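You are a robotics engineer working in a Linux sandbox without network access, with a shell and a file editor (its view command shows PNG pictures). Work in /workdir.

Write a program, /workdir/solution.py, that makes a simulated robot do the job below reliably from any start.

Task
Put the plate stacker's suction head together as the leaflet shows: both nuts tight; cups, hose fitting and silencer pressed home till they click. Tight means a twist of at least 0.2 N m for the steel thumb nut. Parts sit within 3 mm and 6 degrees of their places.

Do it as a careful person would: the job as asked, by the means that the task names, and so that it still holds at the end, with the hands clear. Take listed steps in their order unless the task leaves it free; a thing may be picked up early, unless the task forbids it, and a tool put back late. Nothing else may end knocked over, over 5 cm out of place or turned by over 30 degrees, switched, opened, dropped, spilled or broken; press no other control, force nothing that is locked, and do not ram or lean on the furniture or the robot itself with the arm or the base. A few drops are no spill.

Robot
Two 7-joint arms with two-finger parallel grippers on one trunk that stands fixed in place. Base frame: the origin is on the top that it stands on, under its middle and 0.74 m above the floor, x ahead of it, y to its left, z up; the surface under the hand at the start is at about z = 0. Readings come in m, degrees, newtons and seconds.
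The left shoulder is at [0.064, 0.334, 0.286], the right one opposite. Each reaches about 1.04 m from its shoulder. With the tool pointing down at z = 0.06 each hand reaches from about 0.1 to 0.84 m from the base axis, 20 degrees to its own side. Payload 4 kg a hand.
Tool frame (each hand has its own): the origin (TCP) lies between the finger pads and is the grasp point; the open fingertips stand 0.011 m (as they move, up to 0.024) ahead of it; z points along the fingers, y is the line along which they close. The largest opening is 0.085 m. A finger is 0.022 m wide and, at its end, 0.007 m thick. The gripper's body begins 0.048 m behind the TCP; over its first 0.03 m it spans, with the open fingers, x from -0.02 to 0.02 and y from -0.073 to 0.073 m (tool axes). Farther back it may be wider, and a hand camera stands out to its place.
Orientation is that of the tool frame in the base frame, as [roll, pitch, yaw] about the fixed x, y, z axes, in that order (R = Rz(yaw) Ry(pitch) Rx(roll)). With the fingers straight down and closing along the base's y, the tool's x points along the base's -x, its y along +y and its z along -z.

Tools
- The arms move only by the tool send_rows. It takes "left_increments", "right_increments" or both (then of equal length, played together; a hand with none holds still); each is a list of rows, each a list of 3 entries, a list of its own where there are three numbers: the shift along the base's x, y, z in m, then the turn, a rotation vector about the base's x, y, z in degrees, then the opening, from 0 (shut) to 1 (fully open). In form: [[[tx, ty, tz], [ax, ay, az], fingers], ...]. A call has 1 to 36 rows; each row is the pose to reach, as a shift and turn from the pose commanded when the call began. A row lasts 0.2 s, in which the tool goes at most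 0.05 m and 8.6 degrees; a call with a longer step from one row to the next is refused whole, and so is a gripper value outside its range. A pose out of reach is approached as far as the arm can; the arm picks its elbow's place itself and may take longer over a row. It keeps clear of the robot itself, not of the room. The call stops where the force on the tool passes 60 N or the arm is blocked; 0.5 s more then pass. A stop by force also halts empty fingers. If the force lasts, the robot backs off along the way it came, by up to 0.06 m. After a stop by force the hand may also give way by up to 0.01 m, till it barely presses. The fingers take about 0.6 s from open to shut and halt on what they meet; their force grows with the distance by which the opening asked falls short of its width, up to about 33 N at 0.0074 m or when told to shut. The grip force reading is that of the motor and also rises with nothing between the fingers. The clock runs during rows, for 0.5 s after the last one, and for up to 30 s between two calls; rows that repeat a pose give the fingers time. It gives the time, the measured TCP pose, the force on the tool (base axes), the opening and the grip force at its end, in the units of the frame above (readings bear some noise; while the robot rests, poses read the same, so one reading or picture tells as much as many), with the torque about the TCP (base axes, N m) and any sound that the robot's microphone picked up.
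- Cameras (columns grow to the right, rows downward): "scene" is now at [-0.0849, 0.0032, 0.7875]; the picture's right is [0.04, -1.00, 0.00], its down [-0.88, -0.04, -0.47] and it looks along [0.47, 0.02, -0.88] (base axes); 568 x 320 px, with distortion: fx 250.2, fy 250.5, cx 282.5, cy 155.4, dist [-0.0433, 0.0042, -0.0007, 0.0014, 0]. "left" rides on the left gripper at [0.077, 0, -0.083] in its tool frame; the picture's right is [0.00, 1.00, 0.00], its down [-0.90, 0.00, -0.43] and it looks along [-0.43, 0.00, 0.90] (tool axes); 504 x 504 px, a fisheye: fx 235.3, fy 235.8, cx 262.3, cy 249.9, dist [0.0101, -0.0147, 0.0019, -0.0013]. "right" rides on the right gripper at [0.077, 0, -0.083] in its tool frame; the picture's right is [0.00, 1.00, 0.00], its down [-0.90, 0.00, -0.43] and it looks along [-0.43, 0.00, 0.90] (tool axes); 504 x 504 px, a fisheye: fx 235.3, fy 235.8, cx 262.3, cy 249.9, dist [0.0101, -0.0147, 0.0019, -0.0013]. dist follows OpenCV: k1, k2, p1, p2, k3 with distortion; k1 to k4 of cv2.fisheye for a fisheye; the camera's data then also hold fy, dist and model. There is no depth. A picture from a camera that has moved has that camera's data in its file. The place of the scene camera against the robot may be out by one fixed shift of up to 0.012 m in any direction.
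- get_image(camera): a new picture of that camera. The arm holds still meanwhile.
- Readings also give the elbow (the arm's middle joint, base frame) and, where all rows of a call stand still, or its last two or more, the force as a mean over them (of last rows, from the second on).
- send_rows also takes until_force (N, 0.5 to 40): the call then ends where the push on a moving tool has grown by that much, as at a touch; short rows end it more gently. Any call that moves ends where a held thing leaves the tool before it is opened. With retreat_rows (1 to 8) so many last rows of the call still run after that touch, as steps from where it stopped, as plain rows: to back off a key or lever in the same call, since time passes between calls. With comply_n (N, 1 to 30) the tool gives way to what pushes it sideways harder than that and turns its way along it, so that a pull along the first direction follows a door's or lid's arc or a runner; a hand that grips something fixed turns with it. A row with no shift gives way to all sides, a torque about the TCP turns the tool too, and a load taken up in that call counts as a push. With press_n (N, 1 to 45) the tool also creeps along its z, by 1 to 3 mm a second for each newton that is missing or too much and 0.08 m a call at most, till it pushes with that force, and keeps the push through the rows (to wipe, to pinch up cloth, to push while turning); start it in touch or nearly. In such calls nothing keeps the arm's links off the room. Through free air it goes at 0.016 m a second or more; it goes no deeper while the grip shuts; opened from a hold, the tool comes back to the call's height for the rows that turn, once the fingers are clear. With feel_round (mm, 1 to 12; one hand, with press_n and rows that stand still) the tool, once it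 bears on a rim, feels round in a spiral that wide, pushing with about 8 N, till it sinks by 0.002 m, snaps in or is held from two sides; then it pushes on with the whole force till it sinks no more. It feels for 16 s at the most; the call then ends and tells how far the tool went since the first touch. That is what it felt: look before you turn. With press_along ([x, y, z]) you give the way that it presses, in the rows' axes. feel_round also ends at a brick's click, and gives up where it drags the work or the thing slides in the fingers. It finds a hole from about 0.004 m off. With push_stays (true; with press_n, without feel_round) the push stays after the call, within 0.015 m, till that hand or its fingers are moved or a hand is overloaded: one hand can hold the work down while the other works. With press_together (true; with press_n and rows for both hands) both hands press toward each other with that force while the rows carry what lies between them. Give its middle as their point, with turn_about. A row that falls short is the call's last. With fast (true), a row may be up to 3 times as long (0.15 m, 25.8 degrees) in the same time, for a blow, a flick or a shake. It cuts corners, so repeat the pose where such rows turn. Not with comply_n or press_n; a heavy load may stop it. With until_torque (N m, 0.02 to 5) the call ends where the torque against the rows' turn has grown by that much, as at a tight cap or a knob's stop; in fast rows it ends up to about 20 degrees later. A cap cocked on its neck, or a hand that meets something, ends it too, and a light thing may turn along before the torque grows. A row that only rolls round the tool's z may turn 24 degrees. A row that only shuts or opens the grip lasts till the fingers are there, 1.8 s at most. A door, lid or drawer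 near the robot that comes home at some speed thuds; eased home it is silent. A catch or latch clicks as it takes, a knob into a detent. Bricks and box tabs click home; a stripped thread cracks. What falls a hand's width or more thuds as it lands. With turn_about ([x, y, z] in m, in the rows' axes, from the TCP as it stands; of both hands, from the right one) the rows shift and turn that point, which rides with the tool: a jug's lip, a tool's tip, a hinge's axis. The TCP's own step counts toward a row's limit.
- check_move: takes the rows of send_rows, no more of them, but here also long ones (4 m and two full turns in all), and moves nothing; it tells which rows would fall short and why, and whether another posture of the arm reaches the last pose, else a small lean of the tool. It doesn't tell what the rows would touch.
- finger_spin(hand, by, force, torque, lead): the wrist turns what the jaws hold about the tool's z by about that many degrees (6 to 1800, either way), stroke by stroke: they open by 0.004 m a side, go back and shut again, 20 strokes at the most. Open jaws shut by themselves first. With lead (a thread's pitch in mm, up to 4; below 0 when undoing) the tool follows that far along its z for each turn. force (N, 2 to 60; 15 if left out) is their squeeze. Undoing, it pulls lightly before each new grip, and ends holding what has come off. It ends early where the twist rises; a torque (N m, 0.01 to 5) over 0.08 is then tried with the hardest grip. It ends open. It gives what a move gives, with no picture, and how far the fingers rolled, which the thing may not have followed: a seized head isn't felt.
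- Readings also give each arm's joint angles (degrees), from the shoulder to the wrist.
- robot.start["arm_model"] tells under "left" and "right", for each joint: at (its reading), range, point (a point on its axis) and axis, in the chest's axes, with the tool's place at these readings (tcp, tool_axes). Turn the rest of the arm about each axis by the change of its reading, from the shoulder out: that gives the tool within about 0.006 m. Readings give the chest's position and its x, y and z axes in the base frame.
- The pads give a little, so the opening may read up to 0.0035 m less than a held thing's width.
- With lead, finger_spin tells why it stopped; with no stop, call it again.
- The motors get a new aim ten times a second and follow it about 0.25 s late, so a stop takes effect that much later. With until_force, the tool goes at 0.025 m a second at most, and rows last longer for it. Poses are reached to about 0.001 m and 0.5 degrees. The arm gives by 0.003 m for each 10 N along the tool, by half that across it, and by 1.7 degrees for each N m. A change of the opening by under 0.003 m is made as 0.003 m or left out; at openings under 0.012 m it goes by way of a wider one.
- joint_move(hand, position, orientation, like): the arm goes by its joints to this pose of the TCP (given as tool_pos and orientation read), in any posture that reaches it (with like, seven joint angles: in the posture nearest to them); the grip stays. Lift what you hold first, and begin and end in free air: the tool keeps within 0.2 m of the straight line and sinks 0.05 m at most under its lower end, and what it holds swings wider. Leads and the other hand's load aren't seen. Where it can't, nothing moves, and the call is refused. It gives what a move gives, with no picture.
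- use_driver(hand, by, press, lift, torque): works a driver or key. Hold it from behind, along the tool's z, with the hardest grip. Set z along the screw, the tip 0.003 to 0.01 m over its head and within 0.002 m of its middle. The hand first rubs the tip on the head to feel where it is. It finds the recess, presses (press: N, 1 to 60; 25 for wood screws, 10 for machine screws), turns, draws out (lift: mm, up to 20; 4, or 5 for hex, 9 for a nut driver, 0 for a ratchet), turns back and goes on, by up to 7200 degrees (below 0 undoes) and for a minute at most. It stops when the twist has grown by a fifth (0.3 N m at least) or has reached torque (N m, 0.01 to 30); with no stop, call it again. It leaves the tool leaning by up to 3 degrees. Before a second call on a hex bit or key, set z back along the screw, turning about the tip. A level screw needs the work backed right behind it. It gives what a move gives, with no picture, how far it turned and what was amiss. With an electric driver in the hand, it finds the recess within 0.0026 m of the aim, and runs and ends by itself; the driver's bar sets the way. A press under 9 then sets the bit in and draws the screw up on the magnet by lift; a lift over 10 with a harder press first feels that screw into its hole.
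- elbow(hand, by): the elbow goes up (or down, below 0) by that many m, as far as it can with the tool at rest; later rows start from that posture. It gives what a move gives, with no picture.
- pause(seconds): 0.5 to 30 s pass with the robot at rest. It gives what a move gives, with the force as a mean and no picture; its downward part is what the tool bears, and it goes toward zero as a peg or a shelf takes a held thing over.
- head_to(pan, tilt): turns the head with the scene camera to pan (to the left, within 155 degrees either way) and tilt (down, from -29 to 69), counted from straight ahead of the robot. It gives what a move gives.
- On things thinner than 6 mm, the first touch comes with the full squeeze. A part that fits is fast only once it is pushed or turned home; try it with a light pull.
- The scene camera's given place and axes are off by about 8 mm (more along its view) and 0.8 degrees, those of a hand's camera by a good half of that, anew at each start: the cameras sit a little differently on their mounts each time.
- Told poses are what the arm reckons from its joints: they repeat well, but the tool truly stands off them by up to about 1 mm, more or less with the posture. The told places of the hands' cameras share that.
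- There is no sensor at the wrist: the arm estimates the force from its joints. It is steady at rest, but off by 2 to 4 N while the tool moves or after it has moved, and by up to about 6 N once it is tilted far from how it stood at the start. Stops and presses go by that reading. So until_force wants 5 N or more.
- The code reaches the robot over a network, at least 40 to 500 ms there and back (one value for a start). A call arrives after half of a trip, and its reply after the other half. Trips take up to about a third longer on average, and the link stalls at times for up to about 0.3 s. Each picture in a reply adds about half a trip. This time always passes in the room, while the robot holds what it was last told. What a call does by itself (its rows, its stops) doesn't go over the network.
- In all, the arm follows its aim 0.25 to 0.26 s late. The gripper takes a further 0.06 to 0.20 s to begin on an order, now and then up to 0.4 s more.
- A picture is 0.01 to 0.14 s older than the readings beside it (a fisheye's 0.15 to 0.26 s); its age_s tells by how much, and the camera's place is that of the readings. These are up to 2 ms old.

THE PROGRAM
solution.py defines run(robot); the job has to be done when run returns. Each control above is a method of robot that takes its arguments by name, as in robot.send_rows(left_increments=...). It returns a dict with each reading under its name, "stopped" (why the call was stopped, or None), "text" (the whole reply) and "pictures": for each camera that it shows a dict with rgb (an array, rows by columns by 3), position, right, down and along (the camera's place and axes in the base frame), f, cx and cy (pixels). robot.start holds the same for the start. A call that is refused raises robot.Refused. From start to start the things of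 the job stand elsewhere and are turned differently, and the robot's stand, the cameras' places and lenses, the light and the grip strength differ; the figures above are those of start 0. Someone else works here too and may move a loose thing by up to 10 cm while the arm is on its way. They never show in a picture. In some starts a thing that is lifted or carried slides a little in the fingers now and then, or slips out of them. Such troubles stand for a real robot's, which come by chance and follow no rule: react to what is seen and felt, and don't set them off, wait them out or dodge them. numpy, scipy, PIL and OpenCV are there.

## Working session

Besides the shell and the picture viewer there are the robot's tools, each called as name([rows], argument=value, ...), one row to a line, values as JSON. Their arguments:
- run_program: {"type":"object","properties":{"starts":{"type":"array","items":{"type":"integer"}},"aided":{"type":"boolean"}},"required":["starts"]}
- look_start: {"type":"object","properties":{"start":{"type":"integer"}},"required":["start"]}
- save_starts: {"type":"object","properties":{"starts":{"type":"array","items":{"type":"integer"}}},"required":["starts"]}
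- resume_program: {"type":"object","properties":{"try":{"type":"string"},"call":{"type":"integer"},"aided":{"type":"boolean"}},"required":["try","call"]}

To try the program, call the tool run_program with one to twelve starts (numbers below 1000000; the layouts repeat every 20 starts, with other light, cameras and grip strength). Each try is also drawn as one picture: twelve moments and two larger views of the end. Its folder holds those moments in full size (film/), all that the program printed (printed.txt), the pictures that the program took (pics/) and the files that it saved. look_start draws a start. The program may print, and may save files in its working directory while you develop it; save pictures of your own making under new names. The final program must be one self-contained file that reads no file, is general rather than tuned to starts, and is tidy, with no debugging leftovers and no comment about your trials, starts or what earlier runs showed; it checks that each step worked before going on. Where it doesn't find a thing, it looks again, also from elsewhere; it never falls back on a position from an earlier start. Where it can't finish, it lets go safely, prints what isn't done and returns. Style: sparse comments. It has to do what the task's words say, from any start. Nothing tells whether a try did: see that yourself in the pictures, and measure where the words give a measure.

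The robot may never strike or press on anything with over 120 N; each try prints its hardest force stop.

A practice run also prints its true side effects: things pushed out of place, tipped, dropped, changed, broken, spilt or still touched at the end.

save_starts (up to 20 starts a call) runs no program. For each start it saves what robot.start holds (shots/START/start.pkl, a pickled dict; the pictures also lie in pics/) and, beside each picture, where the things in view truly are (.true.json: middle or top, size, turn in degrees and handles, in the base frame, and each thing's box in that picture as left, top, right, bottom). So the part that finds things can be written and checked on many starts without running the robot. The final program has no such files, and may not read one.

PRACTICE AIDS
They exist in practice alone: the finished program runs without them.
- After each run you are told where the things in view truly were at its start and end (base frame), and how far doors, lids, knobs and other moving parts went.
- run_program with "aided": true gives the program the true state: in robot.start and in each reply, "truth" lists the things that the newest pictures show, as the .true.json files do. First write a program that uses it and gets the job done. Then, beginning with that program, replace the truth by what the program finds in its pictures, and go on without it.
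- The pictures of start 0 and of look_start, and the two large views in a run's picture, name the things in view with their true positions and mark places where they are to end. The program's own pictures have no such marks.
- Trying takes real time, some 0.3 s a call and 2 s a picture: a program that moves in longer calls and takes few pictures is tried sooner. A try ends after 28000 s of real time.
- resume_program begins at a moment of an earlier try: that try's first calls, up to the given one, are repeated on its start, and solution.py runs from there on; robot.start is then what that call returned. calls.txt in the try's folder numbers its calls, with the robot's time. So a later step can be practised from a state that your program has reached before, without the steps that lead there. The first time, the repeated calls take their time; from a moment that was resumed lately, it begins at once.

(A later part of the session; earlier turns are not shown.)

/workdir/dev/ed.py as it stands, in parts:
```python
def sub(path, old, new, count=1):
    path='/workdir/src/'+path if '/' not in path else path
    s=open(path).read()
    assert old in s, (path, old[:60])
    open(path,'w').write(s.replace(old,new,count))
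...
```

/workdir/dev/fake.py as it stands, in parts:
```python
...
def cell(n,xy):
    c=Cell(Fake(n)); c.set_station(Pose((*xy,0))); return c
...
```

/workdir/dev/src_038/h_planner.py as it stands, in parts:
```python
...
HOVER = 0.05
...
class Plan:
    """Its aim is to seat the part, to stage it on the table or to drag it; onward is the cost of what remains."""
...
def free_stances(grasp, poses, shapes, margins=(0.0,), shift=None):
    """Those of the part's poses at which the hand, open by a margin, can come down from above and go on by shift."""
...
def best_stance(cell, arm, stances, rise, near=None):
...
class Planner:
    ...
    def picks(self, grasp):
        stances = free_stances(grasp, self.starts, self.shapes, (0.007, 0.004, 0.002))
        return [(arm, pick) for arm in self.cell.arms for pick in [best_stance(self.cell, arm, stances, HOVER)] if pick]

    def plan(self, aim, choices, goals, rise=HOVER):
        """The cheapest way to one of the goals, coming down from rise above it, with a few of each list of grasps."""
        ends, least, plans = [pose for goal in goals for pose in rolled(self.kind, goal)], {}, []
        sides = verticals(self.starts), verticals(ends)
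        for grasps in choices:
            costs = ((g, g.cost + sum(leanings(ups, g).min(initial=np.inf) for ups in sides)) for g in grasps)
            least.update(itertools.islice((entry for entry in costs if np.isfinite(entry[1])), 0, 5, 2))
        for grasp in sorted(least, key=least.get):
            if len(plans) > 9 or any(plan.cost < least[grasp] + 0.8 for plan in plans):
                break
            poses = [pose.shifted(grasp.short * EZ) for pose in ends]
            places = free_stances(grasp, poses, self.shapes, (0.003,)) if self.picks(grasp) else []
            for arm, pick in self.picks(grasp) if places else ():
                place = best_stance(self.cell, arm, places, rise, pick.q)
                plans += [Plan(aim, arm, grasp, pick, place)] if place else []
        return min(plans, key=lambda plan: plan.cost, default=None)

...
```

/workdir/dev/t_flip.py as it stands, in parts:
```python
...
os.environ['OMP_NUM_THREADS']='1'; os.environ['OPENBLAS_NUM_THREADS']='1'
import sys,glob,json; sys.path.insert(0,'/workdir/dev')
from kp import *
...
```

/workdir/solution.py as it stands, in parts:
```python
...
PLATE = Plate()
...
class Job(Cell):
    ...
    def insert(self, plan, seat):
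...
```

```bash
cd /workdir && python - <<'EOF'
import sys; sys.path.insert(0,'/workdir/dev')
from ed import *
sub('src/h_planner.py','''                place = best_stance(self.cell, arm, places, rise, pick.q)
''','''                unturned = [s for s in places if self.kind is PLATE and s.part.R[:, 0] @ pick.part.R[:, 0] > 0]
                place = (best_stance(self.cell, arm, unturned, rise, pick.q)
                         or best_stance(self.cell, arm, places, rise, pick.q))
''')
EOF
./build.sh && python dev/t_flip.py | tail -4; awk 'length>120' solution.py; wc -l solution.py; python -m pyflakes solution.py 2>&1 | head; grep -n "#" solution.py | grep -v -- "-----"; sed -n 1,330p solution.py
```

```text
16 [ 0.29 -0.04] se l  0.3      | se r  0.4      | se l  0.3      | se r  0.4      | se l  0.3      | se r  0.4     
17 [0.24 0.11] se l  0.3      | se l  0.7      | se l  0.3      | se l  0.7      | se l  0.3      | se l  0.7     
18 [0.24 0.21] se l  1.5 FLIP | se l  1.9      | se l  1.5 FLIP | se l  1.9      | se l  1.5 FLIP | se l  1.9     
19 [ 0.29 -0.24] se l  0.4      | se r  0.5      | se l  0.4      | se r  0.5      | se l  0.4      | se r  0.5     
2177 solution.py
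python3.13: No module named pyflakes
296:# The station in its own frame: the origin is on the table under the middle of the manifold bar.
790:# Per skin: weight, mean and spread of log brightness, log red/green and log blue/green, all relative to the table.
"""Assembles the plate stacker's suction head in the order of its leaflet."""
import collections
import contextlib
import functools
import itertools

import cv2
import numpy as np
from scipy.optimize import least_squares
from scipy.sparse.csgraph import dijkstra
from scipy.spatial.transform import Rotation

MM = 1e-3
EX, EY, EZ = np.eye(3)
CAMERA_AT = np.array([0.077, 0.0, -0.083])
DOWN = np.diag([-1.0, 1.0, -1.0])


class Trouble(Exception):
    """A step did not work out; it may be tried again."""


class Refusal(Trouble):
    """The robot would not make a move."""


class Missing(Trouble):
    """A search of the whole table brought up nothing to take."""


def unit(v):
    v = np.asarray(v, float)
    return v / (np.linalg.norm(v, axis=-1, keepdims=True) + 1e-12)


def turn(vector):
    return Rotation.from_rotvec(vector).as_matrix()


def about_z(degrees):
    return turn(np.radians(degrees) * EZ)


def rotvec(R):
    return Rotation.from_matrix(R).as_rotvec()


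def angle(a, b):
    return float(np.degrees(np.arccos(np.clip(unit(a) @ unit(b), -1, 1))))


def attitude(yaw=0.0, tilt=0.0, side=0.0):
    """Tool axes: fingers down, the camera toward the robot; tilt swings the fingers away from the camera."""
    return about_z(yaw) @ turn(np.radians(side) * EX) @ turn(-np.radians(tilt) * EY) @ DOWN


def frame_of(axis):
    z = unit(axis)
    x = unit(np.cross(EY if abs(z[1]) < 0.9 else EX, z))
    return np.column_stack([x, np.cross(z, x), z])


class Pose:
    def __init__(self, p=(0, 0, 0), R=np.eye(3)):
        self.p, self.R = np.array(p, float), np.array(R, float)

    def __call__(self, points):
        return np.asarray(points, float) @ self.R.T + self.p

    def __mul__(self, other):
        return Pose(self(other.p), self.R @ other.R)

    def inv(self):
        return Pose(-self.p @ self.R, self.R.T)

    def local(self, points):
        return (np.asarray(points, float) - self.p) @ self.R

    def shifted(self, d):
        return Pose(self.p + d, self.R)

    def nudged(self, v):
        """Moved by a shift and a rotation vector in its own axes."""
        return self * Pose(v[:3], turn(v[3:6]))

    @property
    def axis(self):
        return self.R[:, 2]


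# ---------------------------------------------------------------- kinematics

def spin(k, a):
    """Rotations by the angles a about axis k (1 is y, 2 is z)."""
    i, j = (k + 1) % 3, (k + 2) % 3
    R = np.zeros(np.shape(a) + (3, 3))
    R[..., k, k] = 1
    R[..., i, i] = R[..., j, j] = np.cos(a)
    R[..., j, i] = np.sin(a)
    R[..., i, j] = -np.sin(a)
    return R


def wrap(a):
    return (a + np.pi) % (2 * np.pi) - np.pi


class Chain:
    """A shoulder-elbow-wrist arm whose joints turn about z, y, z, y, z, y, z when it stands upright."""
    AXES = (2, 1, 2, 1, 2, 1, 2)

    def __init__(self, model, chest):
        points = np.array(model['point'] + [model['tcp']])
        R, self.links, self.signs = np.eye(3), [], []
        for i, k in enumerate(self.AXES):
            axis = unit(model['axis'][i])
            self.signs.append(np.sign((R @ axis)[k]))
            R = R @ turn(-np.radians(model['at'][i]) * axis)
            self.links.append(R @ (points[i + 1] - points[i]))
        self.signs = np.array(self.signs)
        self.tool = np.diag(np.sign(np.diag(R @ np.array(model['tool_axes']).T)))
        self.foot = points[0] + chest
        self.low, self.high = np.radians(model['range']).T

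    def forward(self, q):
        """Joint points with the TCP last, joint axes and tool axes for joint angles of shape (n, 7)."""
        R, points, axes = np.eye(3), [np.tile(self.foot, (len(q), 1))], []
        for i, k in enumerate(self.AXES):
            R = R @ spin(k, self.signs[i] * q[:, i])
            axes.append(R[:, :, k] * self.signs[i])
            points.append(points[-1] + R @ self.links[i])
        return np.stack(points, 1), np.stack(axes, 1), R @ self.tool

    def pose(self, q):
        points, _, R = self.forward(q[None])
        return Pose(points[0, -1], R[0])

    def track(self, q, p, R, steps=4):
        """Least joint motion from q to the poses (p, R); also tells which were reached."""
        for _ in range(steps):
            points, axes, now = self.forward(q)
            miss = np.concatenate([p - points[:, -1], rotvec(R @ now.transpose(0, 2, 1))], 1)
            J = np.concatenate([np.cross(axes, points[:, -1:] - points[:, :-1]), axes], 2)
            dq = (J @ np.linalg.solve(J.transpose(0, 2, 1) @ J + 1e-5 * np.eye(6), miss[..., None]))[..., 0]
            q = q + np.clip(dq, -0.3, 0.3)
        return q, np.abs(miss).max(1) < 1e-3

    def postures(self, p, R, swivels):
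        """Joint angles of shape (poses, variants, 7) for a set of upper-arm rolls and both wrist flips."""
        upper, fore, hand = (sum(link[2] for link in self.links[i:i + 2]) for i in (1, 3, 5))
        reach = p - R[:, :, 2] * hand - self.foot - self.links[0][2] * EZ
        bend = np.arccos(np.clip(((reach ** 2).sum(1) - upper ** 2 - fore ** 2) / (2 * upper * fore), -1, 1))
        found = []
        for roll in np.radians(swivels):
            vx, vy = fore * np.sin(bend) * np.cos(roll), fore * np.sin(bend) * np.sin(roll)
            out = np.sqrt(np.maximum(reach[:, 0] ** 2 + reach[:, 1] ** 2 - vy ** 2, 1e-6))
            lean = np.arctan2(out, reach[:, 2]) - np.arctan2(vx, upper + fore * np.cos(bend))
            pan = np.arctan2(reach[:, 1], reach[:, 0]) - np.arctan2(vy, out)
            W = (spin(2, pan) @ spin(1, lean) @ spin(2, roll) @ spin(1, bend)).transpose(0, 2, 1) @ R @ self.tool
            for s in (1, -1):
                wrist = [np.arctan2(s * W[:, 1, 2], s * W[:, 0, 2]), s * np.arccos(np.clip(W[:, 2, 2], -1, 1)),
                         np.arctan2(s * W[:, 2, 1], -s * W[:, 2, 0])]
                found.append(np.column_stack([pan, lean, np.full(len(p), roll), bend] + wrist) * self.signs)
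        q = np.stack(found, 1)
        n = q.shape[1]
        q, reached = self.track(q.reshape(-1, 7), np.repeat(p, n, 0), np.repeat(R, n, 0))
        return wrap(q).reshape(-1, n, 7), reached.reshape(-1, n)

    def margins(self, q):
        return np.degrees(np.minimum(q - self.low, self.high - q))


# ---------------------------------------------------------------- shapes of the robot and the station

TABLE, STEEL, DARK, PLEATS, BRASS, BRONZE, BLUE, RED, SHADE, HOLE, PAPER, OTHER = range(12)


class Shape:
    """A box, or a cylinder about its z axis when round. A pad widens it for collision checks."""

    def __init__(self, pose, half, skin=OTHER, round=False, pad=0.0):
        self.pose, self.half, self.skin, self.round, self.pad = pose, np.array(half, float), skin, round, pad

    def placed(self, pose):
        return Shape(pose * self.pose, self.half, self.skin, self.round, self.pad)

    def distance(self, points):
        d = np.abs(self.pose.local(points))
        if self.round:
            d = np.stack([np.hypot(d[..., 0], d[..., 1]), d[..., 2]], -1) - self.half[1:]
        else:
            d = d - self.half
        return np.linalg.norm(np.maximum(d, 0), axis=-1) + np.minimum(d.max(-1), 0) - self.pad

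    def hit(self, origin, rays):
        """How far each ray runs before it meets the shape."""
        o, d = self.pose.local(origin), rays @ self.pose.R + 1e-12
        a, b = (-self.half - o) / d, (self.half - o) / d
        near, far = np.minimum(a, b).max(-1), np.maximum(a, b).min(-1)
        if self.round:
            k = d[..., 0] ** 2 + d[..., 1] ** 2
            mid = -(d[..., :2] @ o[:2]) / k
            span = mid ** 2 - (o[:2] @ o[:2] - self.half[0] ** 2) / k
            root = np.sqrt(np.maximum(span, 0))
            near, far = np.maximum(near, mid - root), np.minimum(far, mid + root)
        return np.where((near < far) & (near > 0), near, np.inf)

    def surface(self, spacing):
        counts = np.ceil(2 * self.half / spacing).astype(int) + 1
        grid = np.stack(np.meshgrid(*[np.linspace(-1, 1, n) for n in counts]), -1).reshape(-1, 3)
        grid = grid[np.abs(grid).max(1) == 1]
        if self.round:
            grid[:, :2] /= np.maximum(np.hypot(grid[:, :1], grid[:, 1:2]), 1)
        return self.pose(grid * self.half)


def block(x, y, z, skin=OTHER, pad=0.0):
    """A box from its ranges in mm."""
    ranges = np.array([x, y, z]) * MM
    return Shape(Pose(ranges.mean(1)), np.ptp(ranges, axis=1) / 2, skin, pad=pad)


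def rod(a, b, radius, skin=OTHER, pad=0.0):
    a, b = np.array(a, float), np.array(b, float)
    return Shape(Pose((a + b) / 2, frame_of(b - a)), [radius, radius, np.linalg.norm(b - a) / 2], skin, True, pad)


def top_of(shape):
    return shape.pose.p[2] + np.abs(shape.pose.R[2]) @ shape.half


def clearance(shapes, points, radii=0.0, enough=0.03):
    """Least gap between the shapes and each set of spheres; points has the shape (sets, spheres, 3)."""
    radii = np.broadcast_to(radii, points.shape[:-1])
    gaps = np.full(points.shape[:-1], enough)
    low, high = points.min((0, 1)), points.max((0, 1))
    for shape in shapes:
        reach = np.abs(shape.pose.R) @ shape.half + shape.pad + enough
        a, b = shape.pose.p - reach, shape.pose.p + reach
        if (a > high + radii.max()).any() or (b < low - radii.max()).any():
            continue
        near = (points[..., 2] - radii < b[2]) & (points[..., 1] + radii > a[1]) & (points[..., 1] - radii < b[1])
        gaps[near] = np.minimum(gaps[near], shape.distance(points[near]) - radii[near])
    return gaps.min(-1)


def fingertip(width):
    """How far the fingertips stand ahead of the TCP."""
    return np.sqrt(0.0575 ** 2 - (width / 2 - 0.0057) ** 2) - 0.033


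def gripper_shapes(width):
    """The pads first, then the linkage and the palm, in tool axes."""
    h, tip = width / 2 / MM, fingertip(width) / MM
    swing = 0.8 * (1 - h / 42.5) - 0.13
    crank = (30.6 + 31.8 * np.cos(swing), -83 + 31.8 * np.sin(swing))
    pads = [block((-11, 11), (h, h + 7), (tip - 38, tip)), block((-9, 9), (h + 7, h + 12.5), (tip - 38, tip - 6))]
    links = [block((-14, 14), (h + 1, h + 16), (tip - 52, tip - 38))]
    knee = (h + 25.5, tip - 50.5)
    for a, b, wide in (((13.2, -77), (h + 7.5, tip - 44), 19.5), (crank, knee, 18), ((h + 9, tip - 41), knee, 14)):
        a, b = np.array([0, *a]) * MM, np.array([0, *b]) * MM
        along = unit(b - a)
        pose = Pose((a + b) / 2, np.column_stack([EX, np.cross(along, EX), along]))
        links.append(Shape(pose, [wide * MM, 0.0065, np.linalg.norm(b - a) / 2 + 0.004]))
    half_turn = Pose(R=about_z(180))
    return (pads + [s.placed(half_turn) for s in pads],
            links + [s.placed(half_turn) for s in links] + [block((-20, 20), (-25, 25), (-100, -48))])


@functools.lru_cache(64)
def gripper_spheres(width):
    pads, links = gripper_shapes(width)
    groups = [(s.surface(0.0056), 0.0) for s in pads] + [(s.surface(0.014), 0.002) for s in links]
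    groups += [([(0, y, -0.082) for y in (-0.028, 0.028)], 0.022),
               (circle((0, 0, -0.086), 0.053, 24)[0], 0.002), (circle((0, 0, -0.103), 0.037, 10)[0], 0.017),
               ([(0, 0, -0.138)], 0.054), ([(0, 0, z) for z in np.arange(-0.17, -0.31, -0.022)], 0.044),
               ([(0.084, 0, -0.1)], 0.028), ([(0.053, 0, -0.112)], 0.02),
               ([(0.056, y, -0.158) for y in (-0.03, 0, 0.03)], 0.027)]
    return np.vstack([g for g, _ in groups]), np.concatenate([np.full(len(g), r) for g, r in groups])


def limb_spheres(points):
    """Spheres along the upper arm and the forearm, from joint points of shape (n, 8, 3)."""
    upper, fore = np.linspace(0.35, 1, 8)[:, None], np.linspace(0.1, 1, 9)[:, None]
    shoulder, elbow, wrist = points[:, 1:2], points[:, 3:4], points[:, 5:6]
    centres = [shoulder * (1 - upper) + elbow * upper, elbow * (1 - fore) + wrist * fore]
    return np.concatenate(centres, 1), np.r_[np.full(8, 0.06), np.linspace(0.06, 0.05, 9)]


POST = [rod((0, 0, 0), (0, 0, 0.09), 0.047, pad=0.005), block((-130, 75), (-28, 28), (86, 107), pad=0.004),
        rod((0, 0, 0.1), (-0.11, 0, 0.8), 0.03, pad=0.01)]
BEHIND_POST = block((-900, -100), (-1, 1), (0, 1200))
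UNSEEN = [block((-2000, 2000), (-2000, 2000), (-100, 120)), block((400, 2000), (-2000, 2000), (0, 260)),
          block((650, 2000), (-2000, 2000), (0, 2000))]

# The station in its own frame: the origin is on the table under the middle of the manifold bar.
BAR_TOP = 0.052
PLATE_SEAT = 0.067
PLATE_TOP = 0.073
STUD_TOP = 0.0855
STEM_TOP = 0.1
BORES = [(x, y) for x in (0.017, -0.017) for y in (0.036, -0.036)]
STUDS = [(0.0, 0.078), (0.0, -0.078)]
AIR_IN, EXHAUST = (0.0, 0.119), (0.0, -0.119)
PLATE_REST = Pose((0.1, 0.26, 0.012), about_z(90))
STEM_RACK = [(0.004, 0.217 + 0.042 * k, 0.006) for k in range(4)]
TABLE_TOP = block((-350, 435), (-610, 610), (-100, 0), TABLE)
PLATE_SHADOW = block((68, 132), (200, 320), (-1, 0.1), STEEL)
FIXTURES = [
    TABLE_TOP,
    block((-400, 480), (620, 2000), (-100, 10)),
    block((475, 600), (-2000, 2000), (-100, 1500)),
    block((-52, 52), (-150, 150), (0, 8), BLUE),
    block((-32, 32), (-135, 135), (8, 52), STEEL),
    block((-64, 24), (196, 364), (0, 32), STEEL), block((-64, 24), (184, 376), (0, 4), STEEL),
    block((-64, 24), (-364, -196), (0, 20), STEEL), block((-64, 24), (-376, -184), (0, 4), STEEL),
    block((68, 132), (200, 208), (0, 12), STEEL), block((68, 132), (312, 320), (0, 12), STEEL),
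    block((90, 110), (208, 312), (0, 4), STEEL),
    block((-29, -14), (98, 134), (51, 52.1), PAPER), block((-29, -14), (-134, -98), (51, 52.1), PAPER),
    *[block((-44, 44), (y - 14, y + 14), (8, 38), BLUE) for y in (-99, 99)],
    *[rod((-0.049, y, 0.023), (0.049, y, 0.023), 0.005, STEEL) for y in (-0.099, 0.099)],
    *[rod((x, y, BAR_TOP), (x, y, top), radius, STEEL)
      for x, y in STUDS for top, radius in ((PLATE_SEAT, 0.008), (STUD_TOP, 0.004))],
    *[rod((x, y, 0.028), (x, y, BAR_TOP + 0.0002), radius, HOLE)
      for places, radius in (([(0, 0)], 0.0115), (BORES, 0.0085), ([AIR_IN, EXHAUST], 0.0053)) for x, y in places],
    *[rod((-0.044, y, 0.006), (-0.044, y, 0.0322), 0.0085, HOLE) for _, y, _ in STEM_RACK],
]


def leaflet_shape(pose, half=210):
```

```bash
cd /workdir && sed -n '/def find_station/,/def calibrate/p;/def examine/,$p' src/g_cell.py; sed -n '75,200p' src/f_arm.py
```

```text
    def find_station(self):
        """Finds the blue fixture plate roughly with the scene camera."""
        self.park(self.arms[1])
        self.park(self.arms[0])
        for pan in (None, 0, 35, -35):
            if pan is not None:
                self.robot.head_to(pan=pan, tilt=62)
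            picture = self.robot.get_image(camera='scene')['pictures']['scene']
            pose = rough_station(View(picture, camera_pose(picture)))
            if pose:
                return self.set_station(pose)
        raise Trouble('the fixture was not found')

    def set_station(self, pose):
        self.station = pose
        self.fixtures = POST + [s.placed(pose) for s in FIXTURES]
        self.leaflet = [s.placed(pose) for s in LEAFLET_ROOM]

    def calibrate(self, arm, lift):
    def examine(self, suspect):
        """Looks at a doubtful part from three sides and lists anew what is truly there."""
        views, place = [], suspect.middle
        for slant in (0, 45, 45):
            view = self.look_at(place, 0.2, self.viewpoints[-5:] if slant else (), slant)
            if view:
                views.append(appraise(view, self.scenery(self.loose()), keen=True))
                self.viewpoints.append(view.cam.p)
        self.views, self.parts = views + self.views, [part for part in self.parts if part is not suspect]
        kinds = [kind for kind in ALIKE[suspect.kind] if self.unlisted(kind) > 0] or [suspect.kind]
        part = views and scrutinise(views, suspect, kinds, self.scenery(self.loose()), self.loose())
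        fitted = [shape for other in self.parts if other.fixed for shape in other.shapes()]
        if not part or any(shape.distance(part.middle) < 0.002 for shape in fitted):
            self.cleared.append(place)
            return None
        part.sure = True
        self.parts.append(part)
        return part

    def scan(self, kind, point, distance, avoid=()):
        """Looks around the point for a missing part, and examines whatever might be one."""
        view = self.look_at(point, distance, avoid)
        if not view:
            return None
        racked = [Part(STEM, self.station * Pose(place), True) for place in STEM_RACK if kind is STEM]
        self.parts += [part for part in racked if self.is_new(part) and shows_at(view, part, self.scenery())]
        if kind is NUT:
            self.parts += list(filter(self.is_new, nuts_on_steel(view, self.scenery())))
        self.observe(view)
        fixtures, others = self.scenery(self.loose()), self.loose()
        for ray, area, shares in list(blobs(appraise(view, fixtures, keen=True), others)):
            if kind in likely_kinds(area, shares) and self.unlisted(kind) > 0:
                for suspect in rests_along(view, ray, [kind], fixtures, {view: covered(view, others)})[:1]:
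                    shows = (verdict(view, suspect) or 0) > 0.5 or sharpness(view, suspect) > 0.55
                    if shows and self.is_new(suspect):
                        self.examine(suspect)
        for other in self.loose():
            doubtful = other.kind is not kind and not other.sure and (self.failed or self.unlisted(other.kind) < 0)
            if doubtful and other.kind in ALIKE[kind] and self.unlisted(kind) > 0 and watching([view], other.middle):
                self.examine(other)
        return view

    def failures(self, part):
        return sum(np.linalg.norm((pose.p - part.middle)[:2]) < 0.05 for pose in self.failed)

    def candidates(self, kind, near):
        """The parts of a kind. When those listed run out, the table is searched twice over, from near outward."""
        spots = self.station([(x, y, 0) for x in (-0.3, -0.14, 0.0, 0.15, 0.3) for y in np.linspace(-0.5, 0.5, 6)])
        spots = sorted([near * (1, 1, 0), *spots], key=lambda spot: np.linalg.norm(spot - near))
        places, offered = collections.defaultdict(list), []
        for distance in (0.27, 0.22):
            for i, spot in enumerate(spots):
                while fresh := [part for part in self.loose(kind) if apart(part.middle, offered)]:
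                    part = min(fresh, key=lambda p: self.failures(p) // 2 + np.linalg.norm(p.middle - self.station.p))
                    offered.append(part.middle)
                    yield part
                if self.unlisted(kind, sure=True) < 1:
                    return
                view = self.scan(kind, spot, distance, places[i])
                places[i] += [view.cam.p] if view else []
            self.parts = [part for part in self.parts if part.sure or part.kind is kind]
        self.cleared = []
        return self.line(self.goal)

    def swing(self, q):
        pose = self.chain.pose(q)
        orientation = Rotation.from_matrix(pose.R).as_euler('xyz', degrees=True)
        return self.call('joint_move', pose, hand=self.side, position=pose.p.tolist(), orientation=orientation.tolist(),
                         like=np.degrees(q).tolist())

    def column(self):
        return rod(self.chain.foot * (1, 1, 0), self.chain.foot + 0.175 * EZ, 0.047, pad=0.004)

    def upright(self):
        """The room that the upper arm takes when it is parked."""
        return rod(self.chain.foot + 0.1 * EZ, self.chain.foot + 0.56 * EZ, 0.062)

    def shapes(self):
        points = self.chain.forward(self.q[None])[0][0]
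        hand = block((-40, 100), (-75, 75), (-170, 24)).placed(self.pose)
        return [self.column(), rod(points[1], points[3], 0.058), rod(points[3], points[5], 0.055),
                rod(points[5], self.pose((0, 0, -0.1)), 0.048), hand]

    def spheres(self, width=None):
        points, radii = gripper_spheres(self.width if width is None else width)
        extra = self.held.surface(0.012) if self.held else np.zeros((0, 3))
        return np.vstack([points, extra]), np.r_[radii, np.zeros(len(extra))]
```

```bash
cd /workdir && cp dev/src_038/h_planner.py src/h_planner.py && python - <<'EOF'
import sys; sys.path.insert(0,'/workdir/dev')
from ed import *
sub('src/h_planner.py','''        stances = free_stances(grasp, self.starts, self.shapes, (0.007, 0.004, 0.002))
        return [(arm, pick) for arm in self.cell.arms for pick in [best_stance(self.cell, arm, stances, HOVER)] if pick]
''','''        """Each arm's best stance at the part; at the plate one from either end, so that it need not be swung round."""
        groups = (self.starts[::2], self.starts[1::2]) if self.kind is PLATE else (self.starts,)
        stances = [free_stances(grasp, starts, self.shapes, (0.007, 0.004, 0.002)) for starts in groups]
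        picks = [(arm, best_stance(self.cell, arm, some, HOVER)) for arm in self.cell.arms for some in stances]
        return [(arm, pick) for arm, pick in picks if pick]
''')
sub('src/h_planner.py','''                plans += [Plan(aim, arm, grasp, pick, place)] if place else []
''','''                if place:
                    place.cost += self.kind is PLATE and place.part.R[:, 0] @ pick.part.R[:, 0] < 0
                    plans.append(Plan(aim, arm, grasp, pick, place))
''')
EOF
./build.sh && python dev/t_flip.py; awk 'length>120' solution.py; diff solution.py dev/solution_038.py
```

```text
 0 [ 0.29 -0.14] se l  0.3      | se r  0.4      | se l  0.3      | se r  0.4      | se l  0.3      | se r  0.4     
 1 [ 0.29 -0.24] se l  0.4      | se r  0.5      | se l  0.4      | se r  0.5      | se l  0.4      | se r  0.5     
 2 [0.29 0.06] se l  0.3      | se l  0.7      | se l  0.3      | se l  0.7      | se l  0.3      | se l  0.7     
 3 [ 0.29 -0.14] se l  0.3      | se r  0.4      | se l  0.3      | se r  0.4      | se l  0.3      | se r  0.4     
 4 [0.29 0.06] se l  0.3      | se l  0.7      | se l  0.3      | se l  0.7      | se l  0.3      | se l  0.7     
 5 [0.29 0.06] se l  0.3      | se l  0.7      | se l  0.3      | se l  0.7      | se l  0.3      | se l  0.7     
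 6 [0.24 0.01] se l  0.3      | se r  0.4      | se l  0.3      | se r  0.4      | se l  0.3      | se r  0.4     
 7 [ 0.19 -0.24] se l  0.9      | se l  1.3      | se l  0.9      | se l  1.3      | se l  0.9      | se l  1.3     
 8 [0.24 0.01] se l  0.3      | se r  0.4      | se l  0.3      | se r  0.4      | se l  0.3      | se r  0.4     
 9 [ 0.29 -0.19] se l  0.3      | se r  0.4      | se l  0.3      | se r  0.4      | se l  0.3      | se r  0.4     
10 [ 0.24 -0.09] se l  0.3      | se r  0.4      | se l  0.3      | se r  0.4      | se l  0.3      | se r  0.4     
11 [0.24 0.01] se l  0.3      | se r  0.4      | se l  0.3      | se r  0.4      | se l  0.3      | se r  0.4     
12 [ 0.29 -0.04] se l  0.3      | se r  0.4      | se l  0.3      | se r  0.4      | se l  0.3      | se r  0.4     
13 [ 0.29 -0.04] se l  0.3      | se r  0.4      | se l  0.3      | se r  0.4      | se l  0.3      | se r  0.4     
14 [ 0.29 -0.14] se l  0.3      | se r  0.4      | se l  0.3      | se r  0.4      | se l  0.3      | se r  0.4     
15 [ 0.24 -0.09] se l  0.3      | se r  0.4      | se l  0.3      | se r  0.4      | se l  0.3      | se r  0.4     
16 [ 0.29 -0.04] se l  0.3      | se r  0.4      | se l  0.3      | se r  0.4      | se l  0.3      | se r  0.4     
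17 [0.24 0.11] se l  0.3      | se l  0.7      | se l  0.3      | se l  0.7      | se l  0.3      | se l  0.7     
18 [0.24 0.21] se l  1.6      | se l  1.9      | se l  1.6      | se l  1.9      | se l  1.6      | se l  1.9     
19 [ 0.29 -0.24] se l  0.4      | se r  0.5      | se l  0.4      | se r  0.5      | se l  0.4      | se r  0.5     
1744,1748c1744,1745
<         """Each arm's best stance at the part; at the plate one from either end, so that it need not be swung round."""
<         groups = (self.starts[::2], self.starts[1::2]) if self.kind is PLATE else (self.starts,)
<         stances = [free_stances(grasp, starts, self.shapes, (0.007, 0.004, 0.002)) for starts in groups]
<         picks = [(arm, best_stance(self.cell, arm, some, HOVER)) for arm in self.cell.arms for some in stances]
<         return [(arm, pick) for arm, pick in picks if pick]
---
>         stances = free_stances(grasp, self.starts, self.shapes, (0.007, 0.004, 0.002))
>         return [(arm, pick) for arm in self.cell.arms for pick in [best_stance(self.cell, arm, stances, HOVER)] if pick]
1764,1766c1761
<                 if place:
<                     place.cost += self.kind is PLATE and place.part.R[:, 0] @ pick.part.R[:, 0] < 0
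<                     plans.append(Plan(aim, arm, grasp, pick, place))
---
>                 plans += [Plan(aim, arm, grasp, pick, place)] if place else []
```

```bash
cd /workdir && cp solution.py dev/solution_040.py && rm -rf dev/src_040 && cp -r src dev/src_040
```

```text
(no output)
```

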